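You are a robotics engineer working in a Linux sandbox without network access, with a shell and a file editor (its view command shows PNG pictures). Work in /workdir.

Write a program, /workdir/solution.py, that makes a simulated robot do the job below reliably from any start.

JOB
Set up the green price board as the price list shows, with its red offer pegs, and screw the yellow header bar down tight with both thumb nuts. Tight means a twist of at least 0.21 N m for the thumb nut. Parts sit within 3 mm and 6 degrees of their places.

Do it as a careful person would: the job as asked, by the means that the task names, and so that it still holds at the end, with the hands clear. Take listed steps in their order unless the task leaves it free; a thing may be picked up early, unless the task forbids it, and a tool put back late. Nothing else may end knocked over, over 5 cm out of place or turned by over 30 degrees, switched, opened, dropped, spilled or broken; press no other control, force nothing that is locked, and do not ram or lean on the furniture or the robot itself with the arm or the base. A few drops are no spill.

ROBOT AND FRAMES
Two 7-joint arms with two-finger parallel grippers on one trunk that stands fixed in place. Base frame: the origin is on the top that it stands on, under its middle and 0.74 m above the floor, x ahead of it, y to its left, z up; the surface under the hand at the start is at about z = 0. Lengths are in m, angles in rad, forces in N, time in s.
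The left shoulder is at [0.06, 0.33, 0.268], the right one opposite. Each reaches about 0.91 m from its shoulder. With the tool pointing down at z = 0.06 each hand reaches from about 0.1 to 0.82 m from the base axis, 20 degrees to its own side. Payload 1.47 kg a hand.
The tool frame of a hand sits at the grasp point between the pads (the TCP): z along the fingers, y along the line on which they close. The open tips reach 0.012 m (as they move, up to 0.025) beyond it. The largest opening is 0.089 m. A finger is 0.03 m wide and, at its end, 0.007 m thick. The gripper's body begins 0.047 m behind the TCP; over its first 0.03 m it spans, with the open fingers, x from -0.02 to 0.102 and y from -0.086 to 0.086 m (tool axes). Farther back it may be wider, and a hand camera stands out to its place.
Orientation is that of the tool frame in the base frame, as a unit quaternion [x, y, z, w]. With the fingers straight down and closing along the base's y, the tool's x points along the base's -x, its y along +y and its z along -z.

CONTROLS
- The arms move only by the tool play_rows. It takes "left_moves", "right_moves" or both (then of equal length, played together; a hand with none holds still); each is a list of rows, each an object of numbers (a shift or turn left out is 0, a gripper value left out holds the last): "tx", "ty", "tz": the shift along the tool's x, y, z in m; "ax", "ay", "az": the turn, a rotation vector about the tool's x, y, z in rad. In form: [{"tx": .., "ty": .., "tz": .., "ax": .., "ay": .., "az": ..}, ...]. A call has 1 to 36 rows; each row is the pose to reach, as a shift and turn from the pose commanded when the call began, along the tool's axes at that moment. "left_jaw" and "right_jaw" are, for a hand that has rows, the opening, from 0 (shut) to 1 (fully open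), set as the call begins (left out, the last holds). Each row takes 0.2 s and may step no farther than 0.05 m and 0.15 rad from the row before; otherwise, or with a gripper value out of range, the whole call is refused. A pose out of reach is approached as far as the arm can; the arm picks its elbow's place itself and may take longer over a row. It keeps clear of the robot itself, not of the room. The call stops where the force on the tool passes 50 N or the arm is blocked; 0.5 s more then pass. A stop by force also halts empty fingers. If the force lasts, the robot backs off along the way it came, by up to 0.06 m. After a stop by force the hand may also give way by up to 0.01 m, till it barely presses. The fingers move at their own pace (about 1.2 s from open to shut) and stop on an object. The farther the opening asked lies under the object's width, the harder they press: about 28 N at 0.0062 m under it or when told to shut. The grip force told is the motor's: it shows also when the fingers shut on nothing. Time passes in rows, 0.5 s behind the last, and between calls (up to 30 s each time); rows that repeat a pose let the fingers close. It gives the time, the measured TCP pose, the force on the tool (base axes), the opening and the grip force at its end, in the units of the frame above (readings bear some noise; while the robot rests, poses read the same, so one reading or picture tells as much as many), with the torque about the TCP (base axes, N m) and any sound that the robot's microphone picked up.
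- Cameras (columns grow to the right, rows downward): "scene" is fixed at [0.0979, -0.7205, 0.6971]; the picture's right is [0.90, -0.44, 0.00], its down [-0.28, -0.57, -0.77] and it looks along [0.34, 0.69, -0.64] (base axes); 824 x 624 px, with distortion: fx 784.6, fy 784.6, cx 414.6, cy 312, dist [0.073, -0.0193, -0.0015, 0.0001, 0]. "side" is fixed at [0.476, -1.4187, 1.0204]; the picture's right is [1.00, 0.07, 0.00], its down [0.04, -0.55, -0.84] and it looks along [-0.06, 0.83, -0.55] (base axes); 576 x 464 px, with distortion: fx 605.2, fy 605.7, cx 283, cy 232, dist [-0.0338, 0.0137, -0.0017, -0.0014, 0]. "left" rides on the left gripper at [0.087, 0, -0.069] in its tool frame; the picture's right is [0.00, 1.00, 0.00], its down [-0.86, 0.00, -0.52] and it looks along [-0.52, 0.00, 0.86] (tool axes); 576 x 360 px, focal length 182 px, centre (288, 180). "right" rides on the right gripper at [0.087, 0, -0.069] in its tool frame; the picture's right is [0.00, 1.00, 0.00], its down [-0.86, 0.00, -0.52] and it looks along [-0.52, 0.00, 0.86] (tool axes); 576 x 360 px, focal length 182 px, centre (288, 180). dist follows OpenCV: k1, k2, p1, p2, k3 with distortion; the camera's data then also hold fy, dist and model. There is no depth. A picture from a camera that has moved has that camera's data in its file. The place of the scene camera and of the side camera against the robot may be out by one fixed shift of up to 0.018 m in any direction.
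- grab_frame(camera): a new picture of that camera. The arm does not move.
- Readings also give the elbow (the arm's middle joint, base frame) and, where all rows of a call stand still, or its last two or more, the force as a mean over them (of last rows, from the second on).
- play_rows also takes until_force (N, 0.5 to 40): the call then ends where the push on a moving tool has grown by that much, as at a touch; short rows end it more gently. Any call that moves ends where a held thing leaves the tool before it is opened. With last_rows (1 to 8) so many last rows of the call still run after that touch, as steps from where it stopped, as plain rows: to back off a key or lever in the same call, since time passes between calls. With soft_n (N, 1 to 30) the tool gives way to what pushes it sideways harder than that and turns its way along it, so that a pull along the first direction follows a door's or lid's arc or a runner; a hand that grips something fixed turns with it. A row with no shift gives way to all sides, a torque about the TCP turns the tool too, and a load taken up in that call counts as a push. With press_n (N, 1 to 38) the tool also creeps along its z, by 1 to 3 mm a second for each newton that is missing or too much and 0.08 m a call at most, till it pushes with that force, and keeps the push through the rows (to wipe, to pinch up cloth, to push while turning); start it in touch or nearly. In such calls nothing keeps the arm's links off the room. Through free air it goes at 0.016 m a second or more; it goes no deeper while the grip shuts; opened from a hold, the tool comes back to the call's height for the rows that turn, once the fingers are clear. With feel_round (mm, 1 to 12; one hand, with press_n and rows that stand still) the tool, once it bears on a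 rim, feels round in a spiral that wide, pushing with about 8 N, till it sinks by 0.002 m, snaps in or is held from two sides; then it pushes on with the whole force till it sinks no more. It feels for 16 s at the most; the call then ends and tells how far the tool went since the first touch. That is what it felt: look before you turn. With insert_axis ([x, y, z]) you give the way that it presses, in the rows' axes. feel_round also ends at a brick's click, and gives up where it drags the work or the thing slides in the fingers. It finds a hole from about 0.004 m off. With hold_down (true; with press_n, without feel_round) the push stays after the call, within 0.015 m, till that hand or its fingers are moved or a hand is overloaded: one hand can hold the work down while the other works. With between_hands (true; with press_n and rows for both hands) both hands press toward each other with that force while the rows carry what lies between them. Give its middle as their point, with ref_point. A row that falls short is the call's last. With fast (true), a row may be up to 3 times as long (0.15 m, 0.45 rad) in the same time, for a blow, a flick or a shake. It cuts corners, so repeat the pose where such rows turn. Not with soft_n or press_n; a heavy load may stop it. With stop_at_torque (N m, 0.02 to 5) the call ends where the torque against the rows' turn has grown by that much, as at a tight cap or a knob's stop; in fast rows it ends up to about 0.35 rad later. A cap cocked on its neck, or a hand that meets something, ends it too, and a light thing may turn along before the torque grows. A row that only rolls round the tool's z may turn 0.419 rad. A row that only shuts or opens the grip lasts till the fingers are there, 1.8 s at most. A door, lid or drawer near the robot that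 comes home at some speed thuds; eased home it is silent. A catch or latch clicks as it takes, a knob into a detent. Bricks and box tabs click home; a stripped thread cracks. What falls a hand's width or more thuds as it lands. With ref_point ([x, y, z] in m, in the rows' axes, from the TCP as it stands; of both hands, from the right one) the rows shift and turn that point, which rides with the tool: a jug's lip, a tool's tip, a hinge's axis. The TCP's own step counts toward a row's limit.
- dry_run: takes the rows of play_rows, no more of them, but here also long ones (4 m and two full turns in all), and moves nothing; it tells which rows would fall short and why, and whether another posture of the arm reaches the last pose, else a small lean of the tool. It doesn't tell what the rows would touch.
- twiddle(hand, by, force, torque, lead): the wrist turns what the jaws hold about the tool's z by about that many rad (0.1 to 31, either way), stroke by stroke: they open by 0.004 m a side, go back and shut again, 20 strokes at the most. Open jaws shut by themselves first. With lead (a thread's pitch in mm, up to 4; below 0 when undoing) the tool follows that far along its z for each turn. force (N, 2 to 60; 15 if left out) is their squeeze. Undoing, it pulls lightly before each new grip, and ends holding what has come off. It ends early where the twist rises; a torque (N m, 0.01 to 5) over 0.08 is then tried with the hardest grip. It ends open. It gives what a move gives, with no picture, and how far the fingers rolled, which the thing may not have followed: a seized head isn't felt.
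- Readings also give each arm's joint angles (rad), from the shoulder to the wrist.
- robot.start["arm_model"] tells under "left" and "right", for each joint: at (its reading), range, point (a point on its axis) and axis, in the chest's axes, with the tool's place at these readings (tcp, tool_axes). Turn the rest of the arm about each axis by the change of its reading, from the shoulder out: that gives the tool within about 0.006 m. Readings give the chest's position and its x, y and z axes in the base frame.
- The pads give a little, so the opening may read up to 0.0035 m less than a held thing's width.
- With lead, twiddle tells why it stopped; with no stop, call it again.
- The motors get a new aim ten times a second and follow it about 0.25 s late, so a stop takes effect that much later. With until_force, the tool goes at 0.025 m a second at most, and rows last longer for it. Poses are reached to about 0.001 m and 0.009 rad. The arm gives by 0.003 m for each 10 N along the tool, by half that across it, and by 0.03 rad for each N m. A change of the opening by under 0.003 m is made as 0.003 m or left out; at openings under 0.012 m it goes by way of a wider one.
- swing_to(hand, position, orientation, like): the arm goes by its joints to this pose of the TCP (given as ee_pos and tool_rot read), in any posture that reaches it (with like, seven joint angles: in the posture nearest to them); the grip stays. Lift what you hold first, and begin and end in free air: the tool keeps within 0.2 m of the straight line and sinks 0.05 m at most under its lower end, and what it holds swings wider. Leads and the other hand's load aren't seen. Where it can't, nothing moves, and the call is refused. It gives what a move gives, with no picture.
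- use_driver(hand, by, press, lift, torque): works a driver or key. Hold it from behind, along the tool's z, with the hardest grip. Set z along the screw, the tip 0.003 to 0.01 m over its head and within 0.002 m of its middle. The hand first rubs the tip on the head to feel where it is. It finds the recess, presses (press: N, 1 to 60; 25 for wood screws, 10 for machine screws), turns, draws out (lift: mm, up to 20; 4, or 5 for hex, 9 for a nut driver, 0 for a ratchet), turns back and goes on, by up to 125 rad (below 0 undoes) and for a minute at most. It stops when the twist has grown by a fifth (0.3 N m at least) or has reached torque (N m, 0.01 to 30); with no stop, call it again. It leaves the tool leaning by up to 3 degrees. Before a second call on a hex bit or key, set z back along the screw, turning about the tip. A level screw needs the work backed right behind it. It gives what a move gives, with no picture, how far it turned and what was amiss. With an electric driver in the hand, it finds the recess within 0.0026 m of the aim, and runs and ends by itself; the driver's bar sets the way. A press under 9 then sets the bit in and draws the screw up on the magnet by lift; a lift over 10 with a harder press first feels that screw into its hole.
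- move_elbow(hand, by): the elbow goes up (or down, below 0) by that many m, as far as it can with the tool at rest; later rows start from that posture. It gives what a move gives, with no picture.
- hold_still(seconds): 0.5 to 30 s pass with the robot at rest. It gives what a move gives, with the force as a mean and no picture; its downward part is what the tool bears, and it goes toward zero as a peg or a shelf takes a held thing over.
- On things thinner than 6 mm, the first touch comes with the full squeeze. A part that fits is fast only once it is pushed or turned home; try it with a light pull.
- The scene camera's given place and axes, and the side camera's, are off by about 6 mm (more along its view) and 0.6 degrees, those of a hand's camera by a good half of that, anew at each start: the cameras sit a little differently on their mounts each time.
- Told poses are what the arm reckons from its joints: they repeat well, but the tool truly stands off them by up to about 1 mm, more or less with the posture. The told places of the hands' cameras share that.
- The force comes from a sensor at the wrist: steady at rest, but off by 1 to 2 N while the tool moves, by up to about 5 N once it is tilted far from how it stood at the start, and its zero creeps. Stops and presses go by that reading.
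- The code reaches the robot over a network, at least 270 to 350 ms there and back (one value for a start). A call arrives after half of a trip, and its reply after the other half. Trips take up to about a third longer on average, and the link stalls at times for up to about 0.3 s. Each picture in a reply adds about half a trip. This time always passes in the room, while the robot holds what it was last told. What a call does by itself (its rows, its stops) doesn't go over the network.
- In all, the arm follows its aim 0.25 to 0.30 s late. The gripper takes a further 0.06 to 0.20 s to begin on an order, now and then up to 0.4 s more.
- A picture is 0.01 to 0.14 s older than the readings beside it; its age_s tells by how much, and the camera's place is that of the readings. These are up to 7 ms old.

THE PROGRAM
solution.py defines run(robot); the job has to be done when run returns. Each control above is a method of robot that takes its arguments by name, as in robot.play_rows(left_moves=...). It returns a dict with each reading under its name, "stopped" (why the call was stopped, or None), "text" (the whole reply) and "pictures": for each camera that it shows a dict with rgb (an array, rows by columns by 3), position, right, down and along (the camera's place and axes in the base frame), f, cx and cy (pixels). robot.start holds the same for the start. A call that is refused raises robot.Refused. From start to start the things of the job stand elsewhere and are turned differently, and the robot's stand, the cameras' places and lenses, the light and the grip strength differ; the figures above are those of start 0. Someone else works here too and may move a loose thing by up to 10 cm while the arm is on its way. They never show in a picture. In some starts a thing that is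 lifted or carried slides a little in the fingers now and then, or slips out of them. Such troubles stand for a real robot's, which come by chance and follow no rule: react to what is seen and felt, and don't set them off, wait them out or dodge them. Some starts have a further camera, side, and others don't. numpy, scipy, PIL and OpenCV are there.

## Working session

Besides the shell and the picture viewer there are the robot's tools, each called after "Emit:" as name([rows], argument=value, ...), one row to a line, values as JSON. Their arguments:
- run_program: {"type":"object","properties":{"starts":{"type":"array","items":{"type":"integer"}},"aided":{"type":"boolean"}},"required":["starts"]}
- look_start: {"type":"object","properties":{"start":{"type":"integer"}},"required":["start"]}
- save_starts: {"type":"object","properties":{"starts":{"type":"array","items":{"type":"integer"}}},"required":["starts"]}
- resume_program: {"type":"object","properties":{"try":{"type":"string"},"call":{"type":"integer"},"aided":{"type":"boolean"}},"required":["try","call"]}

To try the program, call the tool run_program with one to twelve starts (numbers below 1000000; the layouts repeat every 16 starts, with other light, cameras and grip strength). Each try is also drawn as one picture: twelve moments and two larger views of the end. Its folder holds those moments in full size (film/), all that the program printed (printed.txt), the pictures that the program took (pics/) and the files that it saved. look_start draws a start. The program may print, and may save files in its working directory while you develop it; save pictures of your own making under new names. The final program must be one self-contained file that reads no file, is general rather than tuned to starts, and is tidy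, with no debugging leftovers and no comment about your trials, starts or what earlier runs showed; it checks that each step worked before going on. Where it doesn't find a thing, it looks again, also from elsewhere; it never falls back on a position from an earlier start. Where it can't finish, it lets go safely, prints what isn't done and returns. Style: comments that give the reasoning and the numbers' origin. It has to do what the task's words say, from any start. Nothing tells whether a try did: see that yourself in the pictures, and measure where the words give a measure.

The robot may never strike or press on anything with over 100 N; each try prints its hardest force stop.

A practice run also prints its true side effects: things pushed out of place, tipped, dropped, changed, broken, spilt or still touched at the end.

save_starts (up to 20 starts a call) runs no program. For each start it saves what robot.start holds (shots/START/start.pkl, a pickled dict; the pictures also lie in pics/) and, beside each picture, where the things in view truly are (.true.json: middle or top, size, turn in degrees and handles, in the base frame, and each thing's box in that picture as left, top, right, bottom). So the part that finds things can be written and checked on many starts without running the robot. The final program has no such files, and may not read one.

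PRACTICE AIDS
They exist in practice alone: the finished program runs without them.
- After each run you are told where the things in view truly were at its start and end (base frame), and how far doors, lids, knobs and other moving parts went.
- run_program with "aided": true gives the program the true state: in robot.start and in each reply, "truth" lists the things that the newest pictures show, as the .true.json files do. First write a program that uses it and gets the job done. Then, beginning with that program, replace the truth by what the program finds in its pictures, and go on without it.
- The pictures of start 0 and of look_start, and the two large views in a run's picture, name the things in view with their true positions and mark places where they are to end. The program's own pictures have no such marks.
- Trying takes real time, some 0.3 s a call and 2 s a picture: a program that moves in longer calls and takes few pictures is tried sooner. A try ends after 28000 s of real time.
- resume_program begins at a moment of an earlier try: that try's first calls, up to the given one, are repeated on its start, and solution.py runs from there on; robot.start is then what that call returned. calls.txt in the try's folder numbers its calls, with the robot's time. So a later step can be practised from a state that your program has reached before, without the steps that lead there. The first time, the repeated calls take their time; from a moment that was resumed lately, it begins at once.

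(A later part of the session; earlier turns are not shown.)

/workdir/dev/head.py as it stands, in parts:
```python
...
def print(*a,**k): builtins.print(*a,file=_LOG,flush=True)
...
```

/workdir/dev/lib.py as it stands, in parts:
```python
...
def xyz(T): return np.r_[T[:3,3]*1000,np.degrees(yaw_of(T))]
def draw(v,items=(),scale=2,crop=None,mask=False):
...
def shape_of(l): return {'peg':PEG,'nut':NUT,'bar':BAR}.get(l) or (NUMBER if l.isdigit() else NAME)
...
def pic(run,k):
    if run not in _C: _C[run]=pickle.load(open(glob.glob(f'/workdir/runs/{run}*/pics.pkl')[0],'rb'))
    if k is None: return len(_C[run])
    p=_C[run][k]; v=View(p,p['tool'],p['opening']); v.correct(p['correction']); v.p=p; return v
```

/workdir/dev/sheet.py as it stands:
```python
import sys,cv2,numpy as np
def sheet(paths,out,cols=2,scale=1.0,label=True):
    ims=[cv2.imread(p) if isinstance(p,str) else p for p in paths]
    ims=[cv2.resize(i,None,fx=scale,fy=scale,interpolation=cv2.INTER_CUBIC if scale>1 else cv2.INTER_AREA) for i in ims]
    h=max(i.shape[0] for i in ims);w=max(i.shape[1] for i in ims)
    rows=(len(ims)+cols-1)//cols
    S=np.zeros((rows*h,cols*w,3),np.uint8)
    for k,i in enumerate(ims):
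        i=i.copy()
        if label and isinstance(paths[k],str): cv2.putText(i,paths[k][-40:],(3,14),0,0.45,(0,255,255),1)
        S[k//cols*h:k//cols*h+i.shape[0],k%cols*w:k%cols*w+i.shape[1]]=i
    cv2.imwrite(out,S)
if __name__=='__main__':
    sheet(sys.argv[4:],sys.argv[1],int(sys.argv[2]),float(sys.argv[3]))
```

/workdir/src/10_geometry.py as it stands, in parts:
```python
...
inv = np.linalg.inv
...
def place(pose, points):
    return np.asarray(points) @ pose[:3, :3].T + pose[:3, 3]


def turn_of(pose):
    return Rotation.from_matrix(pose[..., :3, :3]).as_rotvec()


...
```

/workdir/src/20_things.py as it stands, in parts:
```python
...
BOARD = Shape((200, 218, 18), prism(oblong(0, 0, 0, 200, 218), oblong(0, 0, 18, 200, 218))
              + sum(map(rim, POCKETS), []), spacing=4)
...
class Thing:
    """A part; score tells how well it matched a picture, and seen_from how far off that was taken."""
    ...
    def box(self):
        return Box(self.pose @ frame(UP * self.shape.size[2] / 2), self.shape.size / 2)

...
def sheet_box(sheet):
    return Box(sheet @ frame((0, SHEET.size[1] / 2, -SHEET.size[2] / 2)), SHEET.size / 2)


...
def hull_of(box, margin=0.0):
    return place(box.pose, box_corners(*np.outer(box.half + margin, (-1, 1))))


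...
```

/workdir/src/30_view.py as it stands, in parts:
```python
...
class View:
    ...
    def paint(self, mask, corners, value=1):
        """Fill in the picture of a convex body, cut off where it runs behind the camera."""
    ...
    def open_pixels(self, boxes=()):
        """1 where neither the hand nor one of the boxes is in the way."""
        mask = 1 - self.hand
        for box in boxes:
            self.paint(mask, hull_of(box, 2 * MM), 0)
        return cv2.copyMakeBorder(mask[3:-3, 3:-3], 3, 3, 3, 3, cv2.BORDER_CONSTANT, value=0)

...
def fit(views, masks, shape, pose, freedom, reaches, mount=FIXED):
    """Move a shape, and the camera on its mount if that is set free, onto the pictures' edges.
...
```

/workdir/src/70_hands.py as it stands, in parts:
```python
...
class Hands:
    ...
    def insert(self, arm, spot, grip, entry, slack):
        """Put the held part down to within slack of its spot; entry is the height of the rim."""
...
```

```bash
cd /workdir && cat > /tmp/t.py <<'E'
import sys; sys.path.insert(0,"/workdir/dev")
import lib
from lib import *
last=None; ims=[]
for k in range(pic('020',None)):
    v=pic('020',k); p=v.p
    if not p['held']: last=None; continue
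    if last==p['held'][0]: continue
    last=p['held'][0]; sh=shape_of(last); before=v.tool@p['held'][1]; m=v.open_pixels(); v.paint(m,hull_of(Thing(None,sh,before).box(),.008))
    a=fit([v],[m],sh,before,(.003,.001,.0002,.001,.001,.01),(3,2,1.2)); b=fit([v],[m],sh,before,(.003,.001,.003,.001,.001,.01),(3,2,1.2,1.2)); c=fit([v],[m],sh,before,(.003,.001,.003,.001,.05,.01),(3,2,1.2,1.2))
    B=fit([v],[v.open_pixels([Thing(None,sh,before).box(),sheet_box(p['sheet'])])],BOARD,p['board'],(.003,)*3+(.01,)*3,(3,2,1.2,1.2))
    print(k,p['cam'],last[:4],xyz(inv(before)@a.pose),'%.2f'%a.support,xyz(inv(before)@b.pose),'%.2f'%b.support,xyz(inv(before)@c.pose),np.degrees(turn_of(inv(before)@c.pose)[1]).round(1),'B',(inv(p['board'])@B.pose)[:3,3]*1000,turn_of(inv(p['board'])@B.pose)*1000)
    if len(ims)<6: ims+=[draw(v,[(sh,before)],6,(place(before,[0,0,.02]),270))]
contact(ims,'view/a.png',3)
E
python /tmp/t.py; grep -n "^plan\|no route\|dry run\|search" runs/020_start8/log.txt | sed -n '8,30p' | cut -c1-200
```

```text
17 left pine [-1.19 -0.46  0.32  1.01] 0.71 [ 0.66 -0.48  2.04 -0.01] 0.71 [-1.18 -0.23  0.79  0.15] 1.0 B [-0.36 -0.33  0.61] [ 1.37  0.58 -1.06]
21 left drin [ 0.65 -0.5   0.19  0.44] 0.75 [ 0.87 -0.51  0.39  0.4 ] 0.74 [ 0.08 -0.32 -0.03  0.16] 0.6 B [0.12 0.34 0.51] [ 6.54 -0.47  0.33]
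24 left 5 [-1.91  0.71 -0.29  0.2 ] 1.00 [-2.36  0.72 -0.74  0.36] 0.96 [-2.42  0.71 -0.71  0.31] 0.2 B [ 0.05 -0.16  0.32] [ 4.48  0.98 -1.6 ]
28 left 0 [-1.83 -0.17 -0.19 -0.16] 0.89 [-2.56 -0.11 -0.95 -0.05] 0.86 [-2.56 -0.11 -0.92 -0.06] 0.1 B [0.28 0.1  0.5 ] [ 4.93  0.28 -1.41]
32 left 4 [-0.12  0.71 -0.36 -1.  ] 0.81 [-1.6   0.7  -1.86 -0.15] 0.86 [-1.69  0.69 -1.85 -0.11] 0.2 B [0.1  0.27 0.61] [ 4.84 -2.97 -1.83]
36 left 2 [-1.3  -0.05 -0.03  0.13] 0.85 [-1.29 -0.06 -0.    0.18] 0.88 [-1.27 -0.06  0.    0.2 ] -0.0 B [ 0.38 -0.24  0.61] [ 4.09 -6.28  0.92]
40 left 1 [-1.6   0.1  -0.12  0.34] 0.88 [-2.05  0.13 -0.56  0.57] 0.87 [-1.85  0.13 -0.55  0.63] -0.4 B [ 0.2  -0.14  0.42] [2.31 0.49 2.26]
45 left 1 [-2.    0.18 -0.12  0.03] 0.85 [-2.23  0.19 -0.36  0.08] 0.84 [-2.24  0.19 -0.42  0.11] -0.1 B [-0.31 -0.03  0.65] [ 4.41 -3.17  0.93]
49 left 3 [-0.83 -0.69 -0.05  0.15] 0.87 [-0.91 -0.68 -0.11  0.17] 0.87 [-1.14 -0.7   0.01 -0.08] 1.1 B [ 0.35 -0.12  0.21] [ 2.2  -0.19  1.27]
52 left 7 [-1.27  0.69 -0.16 -0.31] 0.88 [-1.28  1.21 -0.73 -0.14] 0.89 [-1.58  1.16 -0.66  0.2 ] 0.7 B [0.13 0.33 0.56] [ 3.48 -2.29 -1.2 ]
55 left 9 [-1.37  0.75 -0.03 -0.03] 0.97 [-1.37  0.79 -0.05 -0.03] 0.97 [-1.31  0.78 -0.05 -0.11] -0.2 B [-0.06 -0.53  0.69] [ 1.07 -2.35  1.88]
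187:plan 1 [-12.0, -30.0, 11.0, -0.0] left [294.7, 200.3, 0.0, -86.8] grip [0.0, 0.0, 35.2, 180.0] -1.00 True 8.8 465.6
209:plan 3 [-12.0, -82.0, 11.0, -0.0] left [218.7, 186.5, 0.0, -72.6] grip [6.2, -0.0, 34.4, 180.0] -0.97 False 2.1 502.4
217:plan 3 [-12.0, -82.0, 11.0, -0.0] left [277.2, 100.2, 18.0, 5.8] grip [0.0, 0.0, 35.2, 180.0] -1.00 True 1.9 535.0
221:plan 7 [19.0, -30.0, 11.0, -0.0] left [128.8, 45.6, 0.0, -100.6] grip [0.0, 0.0, 35.2, 90.0] -1.00 False 2.0 538.2
229:plan 7 [19.0, -30.0, 11.0, -0.0] left [277.6, 100.5, 18.0, 5.7] grip [0.0, 0.0, 35.2, 180.0] -1.00 True 1.8 576.3
232:plan 9 [50.0, -82.0, 11.0, -0.0] left [136.5, 131.4, 0.0, -73.2] grip [-0.0, -6.2, 34.4, 90.0] -0.97 False 2.1 580.2
240:plan 9 [50.0, -82.0, 11.0, -0.0] left [277.7, 100.0, 18.0, 5.9] grip [0.0, 0.0, 35.2, 180.0] -1.00 True 2.3 615.8
243:plan softener [-62.0, -30.0, 11.0, -0.0] left [435.8, -63.7, 0.0, -84.2] grip [-0.0, -6.2, 34.4, 90.0] -0.97 False 13.8 619.8
248:search right [ 0.2 -0.2  0.2] ['6', '8', 'bar', 'nut', 'nut', 'peg', 'peg']
250:search right [ 0.6 -0.3  0.2] ['6', '8', 'bar', 'nut', 'nut', 'peg', 'peg']
253:search left [0.2 0.2 0.2] ['6', '8', 'bar', 'nut', 'nut', 'peg', 'peg']
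255:search left [0.6 0.4 0.2] ['6', '8', 'bar', 'nut', 'nut', 'peg', 'peg']
259:search right [ 0.2 -0.5  0.2] ['6', '8', 'bar', 'nut', 'nut', 'peg', 'peg']
263:search left [0.6 0.6 0.2] ['6', '8', 'bar', 'nut', 'nut', 'peg', 'peg']
```

View /workdir/view/a.png

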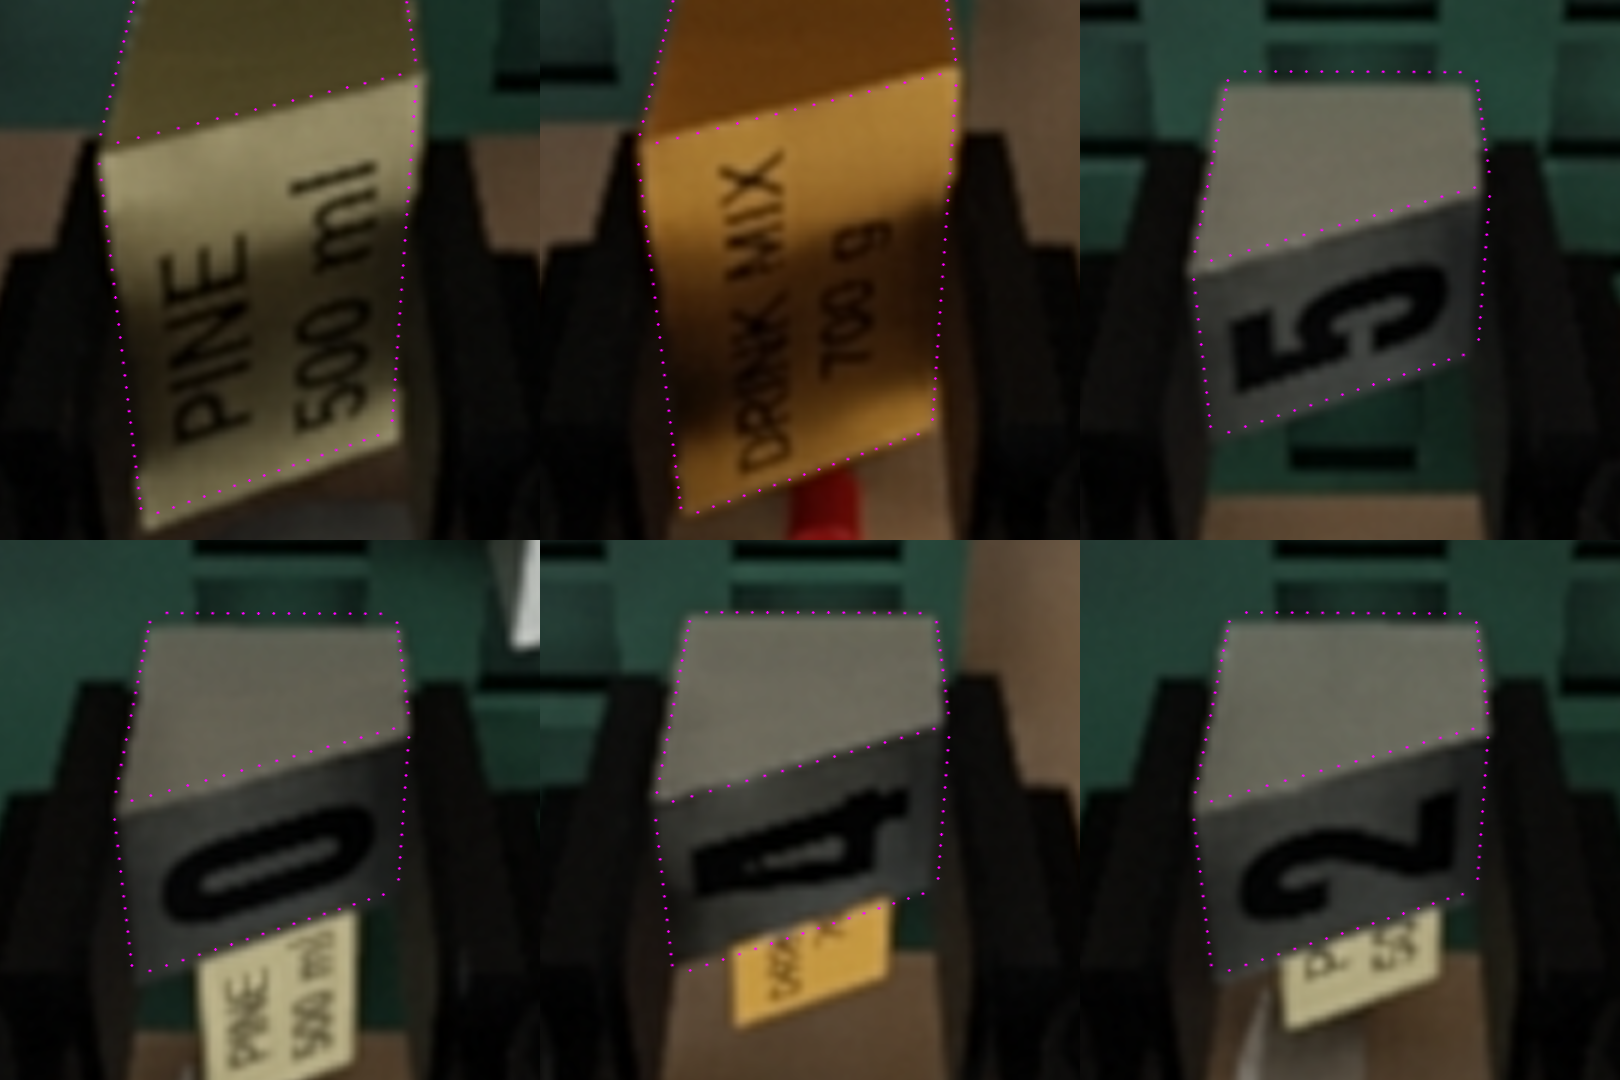

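```bash
cd /workdir && wc -l src/*.py dev/*.py && cat src/10_geometry.py src/20_things.py
```

```text
    90 src/10_geometry.py
   150 src/20_things.py
   201 src/30_view.py
    91 src/35_prints.py
   149 src/40_find.py
   172 src/50_arm.py
   133 src/60_room.py
   196 src/70_hands.py
   216 src/80_job.py
    27 dev/art.py
     5 dev/build.py
    32 dev/explib.py
    26 dev/explib2.py
    32 dev/faces.py
    20 dev/geo.py
    91 dev/head.py
    29 dev/kin.py
    65 dev/lib.py
    58 dev/m2.py
    31 dev/m3.py
    17 dev/m4.py
    32 dev/m5.py
    31 dev/m_board.py
    22 dev/m_parts.py
    41 dev/meas.py
    14 dev/sheet.py
     7 dev/showpics.py
    23 dev/t_det.py
    27 dev/t_det2.py
   119 dev/t_phys.py
    19 dev/tail.py
    13 dev/v.py
  2179 total
import itertools
from collections import namedtuple

import cv2
import numpy as np
from scipy import ndimage
from scipy.spatial.transform import Rotation

MM = 0.001
inv = np.linalg.inv


class Trouble(Exception):
    """A step did not work out."""


class BoardLost(Trouble):
    """The board is not where it was last seen."""


# --------------------------------------------------------------------------------------
# Poses are 4 x 4 matrices. A thing's own frame has its origin in the middle of its foot,
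# x along the way its print reads, y toward the top of the print, and z up.
# --------------------------------------------------------------------------------------

def frame(position=(0, 0, 0), turn=(0, 0, 0)):
    pose = np.eye(4)
    pose[:3, :3] = Rotation.from_rotvec(turn).as_matrix()
    pose[:3, 3] = position
    return pose


def flat(x, y, z=0.0, yaw=0.0):
    return frame((x, y, z), (0, 0, yaw))


def tool_pose(x, y, z, yaw, tilt=0.0):
    """Fingers down, the camera looking along yaw; tilt below 0 lifts its gaze."""
    return flat(x, y, z, yaw) @ np.diag([-1.0, 1, -1, 1]) @ frame(turn=(0, tilt, 0))


def lifted(pose, height):
    return frame((0, 0, height)) @ pose


def place(pose, points):
    return np.asarray(points) @ pose[:3, :3].T + pose[:3, 3]


def turn_of(pose):
    return Rotation.from_matrix(pose[..., :3, :3]).as_rotvec()


def yaw_of(pose):
    return np.arctan2(-pose[0, 1], pose[1, 1])


def wrap(angle):
    return (angle + np.pi) % (2 * np.pi) - np.pi


def length(vectors):
    return np.linalg.norm(vectors, axis=-1)


def unit(vectors):
    return vectors / np.maximum(length(vectors), 1e-12)[..., None]


def gap(a, b):
    """Distance and angle between two poses."""
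    step = inv(a) @ b
    return length(step[:3, 3]), length(turn_of(step))


def line(a, b, step=0.02):
    """Poses on the straight way from a to b, without a."""
    move = inv(a) @ b
    distance, angle = gap(a, b)
    count = int(max(distance / step, angle / 0.14)) + 1
    return np.array([a @ frame(move[:3, 3] * t, turn_of(move) * t)
                     for t in np.arange(1, count + 1) / count])


def grid(*axes):
    return np.stack(np.meshgrid(*axes, indexing="ij"), -1)


def box_corners(xs, ys, zs):
    return grid(xs, ys, zs).reshape(-1, 3)


# --------------------------------------------------------------------------------------
# The things of the job. Sizes come from fitting these shapes to close pictures of them.
# --------------------------------------------------------------------------------------

UP = np.array([0.0, 0.0, 1.0])


def oblong(x, y, z, width, depth):
    return np.array([(x + a * width / 2, y + b * depth / 2, z)
                     for a, b in ((-1, -1), (1, -1), (1, 1), (-1, 1))])


def circle(x, y, z, radius, count=24):
    angles = np.arange(count) * 2 * np.pi / count
    return np.stack([x + radius * np.cos(angles), y + radius * np.sin(angles), np.full(count, z)], 1)


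def rim(corners):
    """Edges (start, end, normal on either side, smooth) of a figure on a level face."""
    return [(a, b, UP, UP, False) for a, b in zip(corners, np.roll(corners, -1, 0))]


def prism(foot, top, smooth=False):
    """Edges of a prism; the upright ones of a smooth prism show only where it turns away."""
    lid = unit(np.cross(top[1] - top[0], top[2] - top[1]))
    sides = unit(np.cross(np.roll(foot, -1, 0) - foot, UP))
    edges = []
    for i in range(len(foot)):
        edges += [(top[i - 1], top[i], lid, sides[i - 1], False),
                  (foot[i - 1], foot[i], -UP, sides[i - 1], False),
                  (foot[i], top[i], sides[i - 1], sides[i], smooth)]
    return edges


class Shape:
    """A size in mm, and points spread along the edges that a picture can show."""

    def __init__(self, size, edges, spacing=2.0):
        self.size = np.array(size) * MM
        rows = []
        for a, b, one, other, smooth in edges:
            count = max(1, int(length(b - a) / spacing))
            rows += [np.r_[(a + t * (b - a)) * MM, unit(b - a), one, other, smooth]
                     for t in (np.arange(count) + 1) / (count + 1)]
        self.points, self.along, self.one, self.other, smooth = np.split(np.array(rows), [3, 6, 9, 12], 1)
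        self.smooth = smooth[:, 0] > 0

    def showing(self, eye, silhouette=False):
        one, other = (((eye - self.points) * normal).sum(1) > 0 for normal in (self.one, self.other))
        return np.where(self.smooth | silhouette, one != other, one | other)


def wedge(width):
    foot = oblong(0, 0, 0, width, 30)
    return Shape((width, 30, 32), prism(foot, foot + np.outer([20, 20, 32, 32], UP)))


ROWS, NAME_X, DIGIT_X, PEG_X = (22, -30, -82), -62, (-12, 19, 50), 83
STUDS = ((-80, 87), (80, 87))
BOARD_TOP, POCKET_FLOOR, STUD_TOP = 18 * MM, 11 * MM, 45 * MM
POCKETS = [oblong(x, y, 18, width, depth) for y in ROWS for x, width, depth in
           [(NAME_X, 57.3, 31.2), (PEG_X, 13, 13)] + [(x, 27.3, 31.2) for x in DIGIT_X]]
BOARD = Shape((200, 218, 18), prism(oblong(0, 0, 0, 200, 218), oblong(0, 0, 18, 200, 218))
              + sum(map(rim, POCKETS), []), spacing=4)
STUD = Shape((8, 8, 27), prism(circle(0, 0, 10, 4), circle(0, 0, 26, 4), True))
NUMBER, NAME = wedge(26), wedge(56)
PEG = Shape((19, 19, 24), prism(circle(0, 0, 7.5, 9.5), circle(0, 0, 24, 9.5), True))
NUT = Shape((28, 28, 16), prism(circle(0, 0, 3.5, 13.75), circle(0, 0, 16, 13.75), True)
            + rim(circle(0, 0, 16, 4, 12)))
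BAR = Shape((196, 30, 12), prism(oblong(0, 0, 0, 196, 30), oblong(0, 0, 12, 196, 30))
            + sum((rim(circle(x, 0, 12, 4.6, 16)) for x, _ in STUDS), []), spacing=3)

# The price list leans back by 30 degrees. On its sheet, x runs to the right from the middle
# and y up from the foot; the picture of the board has three rows of tiles and a header.
LEAN = frame(turn=(np.radians(60), 0, 0))
LIST_ROWS, LIST_NAME_X, LIST_DIGIT_X, LIST_PEG_X = (161, 101.8, 42.6), -142, (-85.2, -50, -14.8), 22.5
LIST_PANEL, LIST_HEADER = oblong(-71.5, 135.5, 0, 227, 247), oblong(-71.5, 232.5, 0, 220, 35)
LIST_TILES = [oblong(x, y, 0, width, 41.5) for y in LIST_ROWS for x, width in
              [(LIST_NAME_X, 64)] + [(x, 31.3) for x in LIST_DIGIT_X]]
SHEET = Shape((420, 302, 4), sum(map(rim, LIST_TILES + [LIST_PANEL]), []), spacing=6)

# A box that takes up room: the pose of its middle, and half its size.
Box = namedtuple("Box", "pose half")


class Thing:
    """A part; score tells how well it matched a picture, and seen_from how far off that was taken."""

    def __init__(self, label, shape, pose, score=0.0, seen_from=0.0):
        self.label, self.shape, self.pose, self.score, self.seen_from = label, shape, pose, score, seen_from

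    def box(self):
        return Box(self.pose @ frame(UP * self.shape.size[2] / 2), self.shape.size / 2)

    def middle(self):
        return self.box().pose[:3, 3]

    def overlaps(self, other):
        return min(distance_to(self.box(), other.middle()), distance_to(other.box(), self.middle())) < 6 * MM


def sheet_box(sheet):
    return Box(sheet @ frame((0, SHEET.size[1] / 2, -SHEET.size[2] / 2)), SHEET.size / 2)


def distance_to(box, points):
    """Distance of points from a box; below 0 inside it."""
    beyond = np.abs(place(inv(box.pose), points)) - box.half
    return length(np.maximum(beyond, 0)) + np.minimum(beyond.max(-1), 0)


def hull_of(box, margin=0.0):
    return place(box.pose, box_corners(*np.outer(box.half + margin, (-1, 1))))


# --------------------------------------------------------------------------------------
# The hand, in the tool's frame, as measured in pictures taken by the other hand
# --------------------------------------------------------------------------------------

FULL_OPENING = 0.089


def tip_reach(opening):
    """The fingers swing on 55 mm links: their tips reach 25 mm beyond the TCP, and 12 mm when open."""
    return np.sqrt(0.055 ** 2 - (opening / 2 - 0.009) ** 2) - 0.0299


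def finger_boxes(opening):
    """Tip, shank and knuckle of both fingers, each as its ranges in x, y and z."""
    tip, pad = tip_reach(opening), opening / 2
    parts = [(0.015, 0.0, 0.007, 0.0, 0.009), (0.015, 0.0, 0.013, 0.009, 0.045),
             (0.013, 0.0, 0.030, 0.045, 0.060), (0.008, 0.0, 0.050, 0.058, 0.095)]
    return [((-x, x), (side * (pad + inner), side * (pad + outer)), (tip - low, tip - high))
            for side in (-1, 1) for x, inner, outer, low, high in parts]


def hand_points(opening):
    """Points on the fingers, the body, the camera and the box opposite to it."""
    points = []
    for index, (xs, ys, zs) in enumerate(finger_boxes(opening)):
        across, up = ((7, 2), (7, 4), (3, 2), (2, 3))[index % 4]
        points.append(box_corners(np.linspace(*xs, across), ys, np.linspace(*zs, up)))
    points += [box_corners((-0.02, 0.02), (-0.04, 0, 0.04), [-0.047]),
               box_corners((-0.034, 0.034), (-0.052, 0, 0.052), (-0.062, -0.11)),
               box_corners((0.074, 0.09), (-0.014, 0.014), [-0.06]),
               box_corners([0.106], (-0.014, 0.014), (-0.075, -0.1)),
               box_corners([-0.06], (-0.017, 0.017), (-0.08, -0.13))]
    return np.vstack(points)
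```

```bash
cd /workdir && cat src/30_view.py src/40_find.py
```

```text
# --------------------------------------------------------------------------------------
# Pictures, and fitting shapes to their edges
# --------------------------------------------------------------------------------------

class View:
    """A picture from a hand camera."""

    def __init__(self, picture, tool, opening):
        self.rgb = picture["rgb"].astype(np.float32)
        self.grey = self.rgb @ np.float32([0.35, 0.5, 0.15])
        self.focal, self.centre = picture["f"], np.array([picture["cx"], picture["cy"]]) - 0.5
        self.told = frame(picture["position"])
        axes = np.array([picture["right"], picture["down"], picture["along"]]).T
        self.told[:3, :3] = Rotation.from_matrix(axes).as_matrix()
        # Hues that run from about -1 to 1 whatever the brightness.
        r, g, b = np.moveaxis(cv2.GaussianBlur(self.rgb, (0, 0), 0.8), 2, 0)
        self.green = np.clip(((g - r) / (g + r + 12) - 0.05) / 0.06, -1, 1)
        self.red, self.yellow = (r - np.maximum(g, b)) / (r + 20), (np.minimum(r, g) - b) / (g + 20)
        self.tool, self.opening, self.blurs = tool, opening, {}
        self.correct(np.eye(4))

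    def correct(self, correction):
        """Put the camera where it truly sits, and mark the pixels that the hand itself covers."""
        self.camera = self.told @ correction
        self.eye = self.camera[:3, 3]
        self.hand = np.zeros(self.grey.shape, np.uint8)
        body = ((-0.034, 0.034), (-0.055, 0.055), (-0.048, -0.062))
        for ranges in finger_boxes(self.opening) + [body]:
            self.paint(self.hand, place(self.tool, box_corners(*ranges)))
        self.hand = cv2.dilate(self.hand, np.ones((7, 7), np.uint8))

    def project(self, points):
        seen = place(inv(self.camera), points)
        uv = seen[..., :2] / np.maximum(seen[..., 2:], 1e-4) * self.focal + self.centre
        return np.clip(uv, -3e4, 3e4).astype(np.float32)

    def paint(self, mask, corners, value=1):
        """Fill in the picture of a convex body, cut off where it runs behind the camera."""
        depth = place(inv(self.camera), corners)[:, 2] - 0.015
        points = list(corners[depth > 0])
        for i, j in zip(*np.nonzero((depth[:, None] > 0) & (depth[None] < 0))):
            points.append(corners[i] + (corners[j] - corners[i]) * depth[i] / (depth[i] - depth[j]))
        if points:
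            cv2.fillConvexPoly(mask, cv2.convexHull(self.project(points).round().astype(np.int32)), value)

    def open_pixels(self, boxes=()):
        """1 where neither the hand nor one of the boxes is in the way."""
        mask = 1 - self.hand
        for box in boxes:
            self.paint(mask, hull_of(box, 2 * MM), 0)
        return cv2.copyMakeBorder(mask[3:-3, 3:-3], 3, 3, 3, 3, cv2.BORDER_CONSTANT, value=0)

    def sample(self, image, points, how=cv2.INTER_LINEAR):
        return pixels(image, self.project(points), how)

    def smooth(self, cell, point):
        """The grey picture, blurred to suit samples that lie a cell apart near the point."""
        sigma = max(0.25, round(1.6 * cell * self.focal / length(point - self.eye)) / 4)
        if sigma not in self.blurs:
            self.blurs[sigma] = cv2.GaussianBlur(self.grey, (0, 0), sigma)
        return self.blurs[sigma]


def pixels(image, uv, how=cv2.INTER_LINEAR):
    """Values of an image at any array of places; 0 outside of it."""
    count = uv.size // 2
    sheet = np.zeros((count // 1024 + 1, 1024, 2), np.float32)
    sheet.reshape(-1, 2)[:count] = uv.reshape(-1, 2)
    values = cv2.remap(image, sheet, None, how)
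    return values.reshape(-1, *image.shape[2:])[:count].reshape(uv.shape[:-1] + image.shape[2:])


def nearest_edges(view, image, points, along, reach):
    """For points on a shape's edges: the best colour step within reach (px) across each edge."""
    uv = view.project(points)
    tangent = unit(view.project(points + MM * along) - uv)
    normal = tangent[:, ::-1] * (1, -1)
    offsets = np.arange(-reach - 1, reach + 1.01, 0.25)
    spots = uv[:, None] + normal[:, None] * offsets[:, None]
    profile = sum(pixels(image, spots + shift * tangent[:, None], cv2.INTER_CUBIC) for shift in (-1, 0, 1)) / 3
    step = length(profile[:, 4:] - profile[:, :-4])
    before, here, after, offsets = step[:, :-2], step[:, 1:-1], step[:, 2:], offsets[3:-3]
    merit = np.where((here >= before) & (here > after), here * np.exp(-0.5 * (offsets / reach) ** 2), 0)
    best = np.arange(len(uv)), merit.argmax(1)
    between = (before - after)[best] / np.minimum((before - 2 * here + after)[best], -1e-6)
    shift = offsets[best[1]] + 0.125 * np.clip(between, -1, 1)
    return uv + normal * shift[:, None], normal, np.where(merit[best] > 0, here[best], 0)


Fit = namedtuple("Fit", "pose support count correction")

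# How far a fit may be expected to move: shifts (m) and turns (rad) in the thing's own frame.
ON_TABLE = (0.01, 0.01, 1e-6, 1e-6, 1e-6, 0.1)
ROUND_ON_TABLE = (0.01, 0.01, 1e-6, 1e-6, 1e-6, 1e-6)
FIXED = (1e-6,) * 6


def fit(views, masks, shape, pose, freedom, reaches, mount=FIXED):
    """Move a shape, and the camera on its mount if that is set free, onto the pictures' edges.

    The search narrows through the reaches (px); while they are wide it goes by the
    silhouette alone, which is hard to mistake. support is the share of edges found in place.
    """
    stiffness = 1 / np.r_[freedom, mount] ** 2
    moved, correction = np.zeros(12), np.eye(4)
    cameras = [view.camera for view in views]
    for reach in reaches:
        found, count = [], 0
        for view, mask, camera in zip(views, masks, cameras):
            view.camera = camera @ correction
            eye = place(inv(pose), view.camera[:3, 3])
            use = shape.showing(eye, reach > 4) & (view.sample(mask, place(pose, shape.points), 0) > 0)
            if use.any():
                points = shape.points[use]
                image = 50 * view.green[..., None] if shape is BOARD and reach > 4 else view.rgb
                uv, normal, strength = nearest_edges(view, image, place(pose, points),
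                                                     shape.along[use] @ pose[:3, :3].T, reach)
                # Grain makes steps of about 3 grey levels.
                good = strength > 4
                found.append((view, camera, points[good], uv[good], normal[good]))
                count += use.sum()
            view.camera = camera
        if count < 8:
            return Fit(pose, 0.0, count, correction)
        for _ in range(3):
            misses, rates = [], []
            for view, camera, points, uv, normal in found:
                to_camera = inv(camera @ correction) @ pose
                seen = place(to_camera, points)
                slope = seen[:, :2] / seen[:, 2:]
                misses.append(((uv - slope * view.focal - view.centre) * normal).sum(1))
                pull = np.c_[normal, -(slope * normal).sum(1)] * view.focal / seen[:, 2:]
                own = pull @ to_camera[:3, :3]
                rates.append(np.hstack([own, np.cross(points, own), -pull, -np.cross(seen, pull)]))
            miss, rate = np.concatenate(misses), np.vstack(rates)
            spread = max(0.4, reach / 3)
            weight = 1 / (spread ** 2 + miss ** 2)
            step = np.linalg.solve((rate.T * weight) @ rate + np.diag(stiffness),
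                                   (rate.T * weight) @ miss - stiffness * moved)
            moved += step
            pose = pose @ frame(step[:3], step[3:6])
            correction = correction @ frame(step[6:9], step[9:])
    return Fit(pose, (np.abs(miss) < 0.7).sum() / count, count, correction)


# --------------------------------------------------------------------------------------
# Finding the price list and the board, the two green things
# --------------------------------------------------------------------------------------

def search_green(views, masks, points, weights, ranges, steps):
    """The x, y and yaw at which the points with a weight above 0 fall on green and the others don't."""
    maps = [view.green * mask for view, mask in zip(views, masks)]
    steps = np.array(steps)
    for _ in range(4):
        trials = grid(*[np.arange(low, high, step) for (low, high), step in zip(ranges, steps)])
        scores = np.zeros(trials.shape[:3])
        for k, yaw in enumerate(trials[0, 0, :, 2]):
            spots = (trials[:, :, k] * (1, 1, 0))[:, :, None] + place(flat(0, 0, 0, yaw), points)
            scores[:, :, k] = sum(view.sample(green, spots, 0) for view, green in zip(views, maps)) @ weights
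        x, y, yaw = best = trials[np.unravel_index(scores.argmax(), scores.shape)]
        ranges, steps = np.c_[best - 2 * steps, best + 2.1 * steps], steps / 2
    return flat(x, y, 0, yaw), scores.max()


def within(corners, points):
    return ((points >= corners.min(0)) & (points <= corners.max(0)))[:, :2].all(1)


def find_sheet(views, board):
    """The price list's sheet, anywhere on the table in front and facing the robot; or None."""
    points = box_corners(np.linspace(-200, 100, 18), np.linspace(20, 280, 14), [0.0])
    green = within(LIST_PANEL, points) & ~np.any([within(tile, points) for tile in LIST_TILES + [LIST_HEADER]], 0)
    weights = np.where(green, 1 / green.sum(), -1 / (~green).sum())
    masks = [view.open_pixels([Thing("board", BOARD, board).box()]) for view in views]
    foot, score = search_green(views, masks, place(LEAN, points * MM), weights,
                               [(0.3, 0.8), (-0.4, 0.45), (-2.2, -0.9)], (0.014, 0.014, 0.1))
    return foot @ LEAN if score > 1 else None


def find_board(views):
    """The board's place, up to a half turn; or None."""
    corners = oblong(0, 0, 18, 200, 218)
    points, weights = [], []
    # Points at several distances inside and outside of the outline guide wide and fine steps alike.
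    for a, b in zip(corners, np.roll(corners, -1, 0)):
        for t, inward in zip(np.linspace(0.05, 0.95, 20), itertools.cycle((2, -16, 8, -4, 25, -2, 16, -8, 4, -25))):
            points.append(a + t * (b - a) + inward * unit(np.cross(UP, b - a)))
            weights.append(np.sign(inward) / 40)
    pose, score = search_green(views, [view.open_pixels() for view in views], np.array(points) * MM,
                               weights, [(0.1, 0.65), (-0.4, 0.45), (0, np.pi)], (0.014, 0.014, 0.13))
    return pose if score > 1 else None


def fit_board(views, rough, blockers, mount=FIXED):
    """Of the ways round that the board may lie, the one whose pockets match."""
    masks = [view.open_pixels(blockers) for view in views]
    fits = [fit(views, masks, BOARD, rough @ flat(0, 0, 0, turn), ON_TABLE, (14, 8, 5, 3, 2, 1.2), mount)
            for turn in (0, np.pi)]
    return max(fits, key=lambda each: each.support)

PRINT_CELL = 1.25 * MM


class Lettering:
    """The prints that one shape can bear, on the face whose pose in the shape's frame is given."""

    def __init__(self, face, columns, rows, labels, least):
        self.face, self.window, self.labels, self.least = face, (rows, columns), list(labels) * 2, least
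        inks = {}
        for names, text in PRINTS.items():
            lines = [row.split("|")[1:-1] for row in text.strip().split("\n")]
            for name, art in zip(names, zip(*lines)):
                inks[name] = np.float32([[" .+#".index(mark) for mark in row] for row in art])
        papers = []
        # Each print is kept sharp and blurred; else a far 9 or 0 would look most like an 8.
        for blur, label in itertools.product((0.8, 1.6), labels):
            margins = [((size - part) // 2,) * 2 for size, part in zip(self.window, inks[label].shape)]
            papers.append(-cv2.GaussianBlur(np.pad(inks[label], margins), (0, 0), blur))
        self.papers = self.patterns(np.array(papers))

    def patterns(self, patches):
        patches = patches.reshape(-1, np.prod(self.window))
        return unit(patches - patches.mean(1, keepdims=True))

    def compare(self, view, mask, face, slack=1, scale=1.0):
        """The best matching print within slack cells of a face: correlation, label and shift."""
        rows, columns = (np.arange(size + 2 * slack) - (size - 1) / 2 - slack for size in self.window)
        cell = PRINT_CELL * scale
        uv = view.project(place(face, grid(-rows, columns, [0.0])[:, :, 0][..., [1, 0, 2]] * cell))
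        patch, seen = pixels(view.smooth(cell, face[:3, 3]), uv), pixels(mask, uv, 0) > 0
        if seen.mean() < 0.7 or unit(view.eye - face[:3, 3]) @ face[:3, 2] < 0.3:
            return 0.0, None, np.zeros(3)
        patch[~seen] = np.median(patch[seen])
        windows = np.lib.stride_tricks.sliding_window_view(patch, self.window)
        scores = self.patterns(windows) @ self.papers.T
        best, label = np.unravel_index(scores.argmax(), scores.shape)
        down, right = np.array(divmod(best, 2 * slack + 1)) - slack
        return scores.max(), self.labels[label], np.array([right, -down, 0]) * cell


SLOPE = frame((0, 0, 26 * MM), (np.arctan2(12, 30), 0, 0))
# The last number is the least correlation that counts: between those of true and of chance matches.
LETTERING = {NUMBER: Lettering(SLOPE, 18, 24, "0123456789", 0.88),
             NAME: Lettering(SLOPE, 42, 24, ("pine", "softener", "drink mix"), 0.74),
             BAR: Lettering(frame((0, 0, 12 * MM)), 96, 20, ["bar"], 0.78)}


def guess_block(view, mask, shape, point):
    """Turn a block about a spot of print until its face matches: correlation and pose."""
    lettering, pose = LETTERING[shape], flat(*point[:2])
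    for yaws, slack in ((np.radians(np.arange(0, 360, 15)), 4), (np.radians([-8, -4, 0, 4, 8]), 1)):
        trials = [pose @ flat(0, 0, 0, yaw) for yaw in yaws]
        matches = [lettering.compare(view, mask, trial @ SLOPE, slack) for trial in trials]
        best = np.argmax([match[0] for match in matches])
        score, _, shift = matches[best]
        pose = trials[best] @ frame(shift)
    return score, pose


def hue_contrast(view, mask, shape, pose):
    """For a peg or a nut: the redness or yellowness of its top, and how much less lies round it."""
    hue, radius = view.red if shape is PEG else view.yellow, shape.size[0] / 2 / MM
    top = place(pose, circle(0, 0, shape.size[2] / MM, radius - 3.5) * MM)
    middle = view.project(top).mean(0)
    outline = view.project(place(pose, shape.points[shape.showing(place(inv(pose), view.eye), True)]))
    around = middle + (outline - middle) * 1.15 + 2 * unit(outline - middle)
    if view.sample(mask, top, 0).mean() < 0.7:
        return 0.0, 0.0
    # Glare may bleach the top, but then not the side.
    inside = max(np.median(view.sample(hue, top)), np.percentile(pixels(hue, middle + (outline - middle) * 0.8), 70))
    return inside, inside - np.percentile(pixels(hue, around), 65)


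def examine(view, mask, shape, pose):
    """Fit a shape near a pose and see what it is. None if it is not there."""
    if shape in LETTERING:
        found = fit([view], [mask], shape, pose, ON_TABLE, (3, 2, 1.2))
        match, label, _ = LETTERING[shape].compare(view, mask, found.pose @ LETTERING[shape].face)
        good = match > LETTERING[shape].least and match + found.support > 1.45
    else:
        found = fit([view], [mask], shape, pose, ROUND_ON_TABLE, (5, 3, 2, 1.2))
        label = "peg" if shape is PEG else "nut"
        inside, match = hue_contrast(view, mask, shape, found.pose)
        good = inside > 0.3 and match > 0.15 and found.support > 0.65 and match + found.support > 1.08
    if DEBUG: DEBUG(view, shape, label, found, match, good)  #DBG
    if good:
        return Thing(label, shape, found.pose, match + found.support, length(view.eye - found.pose[:3, 3]))


def spots(view, mask):
    """Where a picture has print, red discs and holes in yellow, seen as from above."""
    cell = 1.5 * MM
    points = grid(*[view.eye[k] + np.arange(-0.33, 0.33, cell) for k in (0, 1)], [0.02])[:, :, 0]
    usable = view.sample(mask, points, 0) * (length(points - view.eye) < min(0.45, 2 * view.eye[2]))
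    grey, red, yellow = (view.sample(image, points) for image in (view.grey, view.red, view.yellow))

    def peaks(image, least, height):
        rays = points[(image == ndimage.maximum_filter(image, 13)) & (image * usable > least)] - view.eye
        return view.eye + rays * (height - view.eye[2]) / rays[:, 2:]

    paper = cv2.morphologyEx(grey, cv2.MORPH_CLOSE, np.ones((6, 6), np.uint8))
    ink = np.clip((paper - grey) / (paper + 20) - 0.1, 0, 1) * usable
    ring = np.uint8(np.abs(length(grid(*[np.arange(-7, 8) * cell] * 2)) - 8.5 * MM) < 1.2 * MM)
    holes = ((1 - cv2.GaussianBlur(grey, (0, 0), 1.2) / (cv2.erode(grey, ring) + 1))
             * (cv2.erode(yellow, ring) > 0.2))
    return (peaks(cv2.GaussianBlur(ink, (0, 0), 4.5), 0.015, 26 * MM),
            peaks(cv2.GaussianBlur(red, (0, 0), 4), 0.3, 18 * MM), peaks(holes, 0.12, 14 * MM))


def find_parts(view, known, blockers, board):
    """The parts that stand on the table in a picture; known ones are looked for where they were."""
    mask = view.open_pixels(blockers)
    prints, reds, holes = spots(view, mask * view.open_pixels([board]))
    guesses = [(thing.shape, thing.pose) for thing in known]
    for point in prints:
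        for shape in (NUMBER, NAME):
            score, pose = guess_block(view, mask, shape, point)
            guesses += [(shape, pose)] * int(score > LETTERING[shape].least - 0.12)
    guesses += [(PEG, flat(*point[:2])) for point in reds] + [(NUT, flat(*point[:2])) for point in holes]
    guesses += [(BAR, flat(*(a + b)[:2] / 2, 0, np.arctan2(*(b - a)[1::-1])))
                for a, b in itertools.permutations(holes, 2) if abs(length(b - a) - 0.16) < 0.008]
    things = []
    found = filter(None, (examine(view, mask, shape, pose) for shape, pose in guesses))
    for thing in sorted(found, key=lambda each: -each.score):
        if not any(thing.overlaps(other) for other in things):
            things.append(thing)
    return things


def read_list(views, sheet):
    """What the list shows: (label, x, y in mm on the board) for each block and peg; None if unclear."""
    masks, wanted = [view.open_pixels() for view in views], []
    for list_y, y in zip(LIST_ROWS, ROWS):
        for shape, list_x, x in zip((NAME, NUMBER, NUMBER, NUMBER), (LIST_NAME_X,) + LIST_DIGIT_X, (NAME_X,) + DIGIT_X):
            # A tile is 41.5 mm high and a block's face 32.3 mm, and the print is scaled alike.
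            face = sheet @ frame((list_x * MM, list_y * MM, 0))
            score, label, _ = max((LETTERING[shape].compare(view, mask, face, 2, 41.5 / 32.3)
                                   for view, mask in zip(views, masks)), key=lambda match: match[0])
            if score < 0.6:
                return None
            wanted.append((label, x, y))
        dot = place(sheet, circle(LIST_PEG_X, list_y, 0, 6) * MM)
        reds = [np.median(view.sample(view.red, dot)) for view, mask in zip(views, masks)
                if view.sample(mask, dot, 0).all()]
        if not reds:
            return None
        wanted += [("peg", PEG_X, y)] * int(np.median(reds) > 0.25)
    return wanted
```

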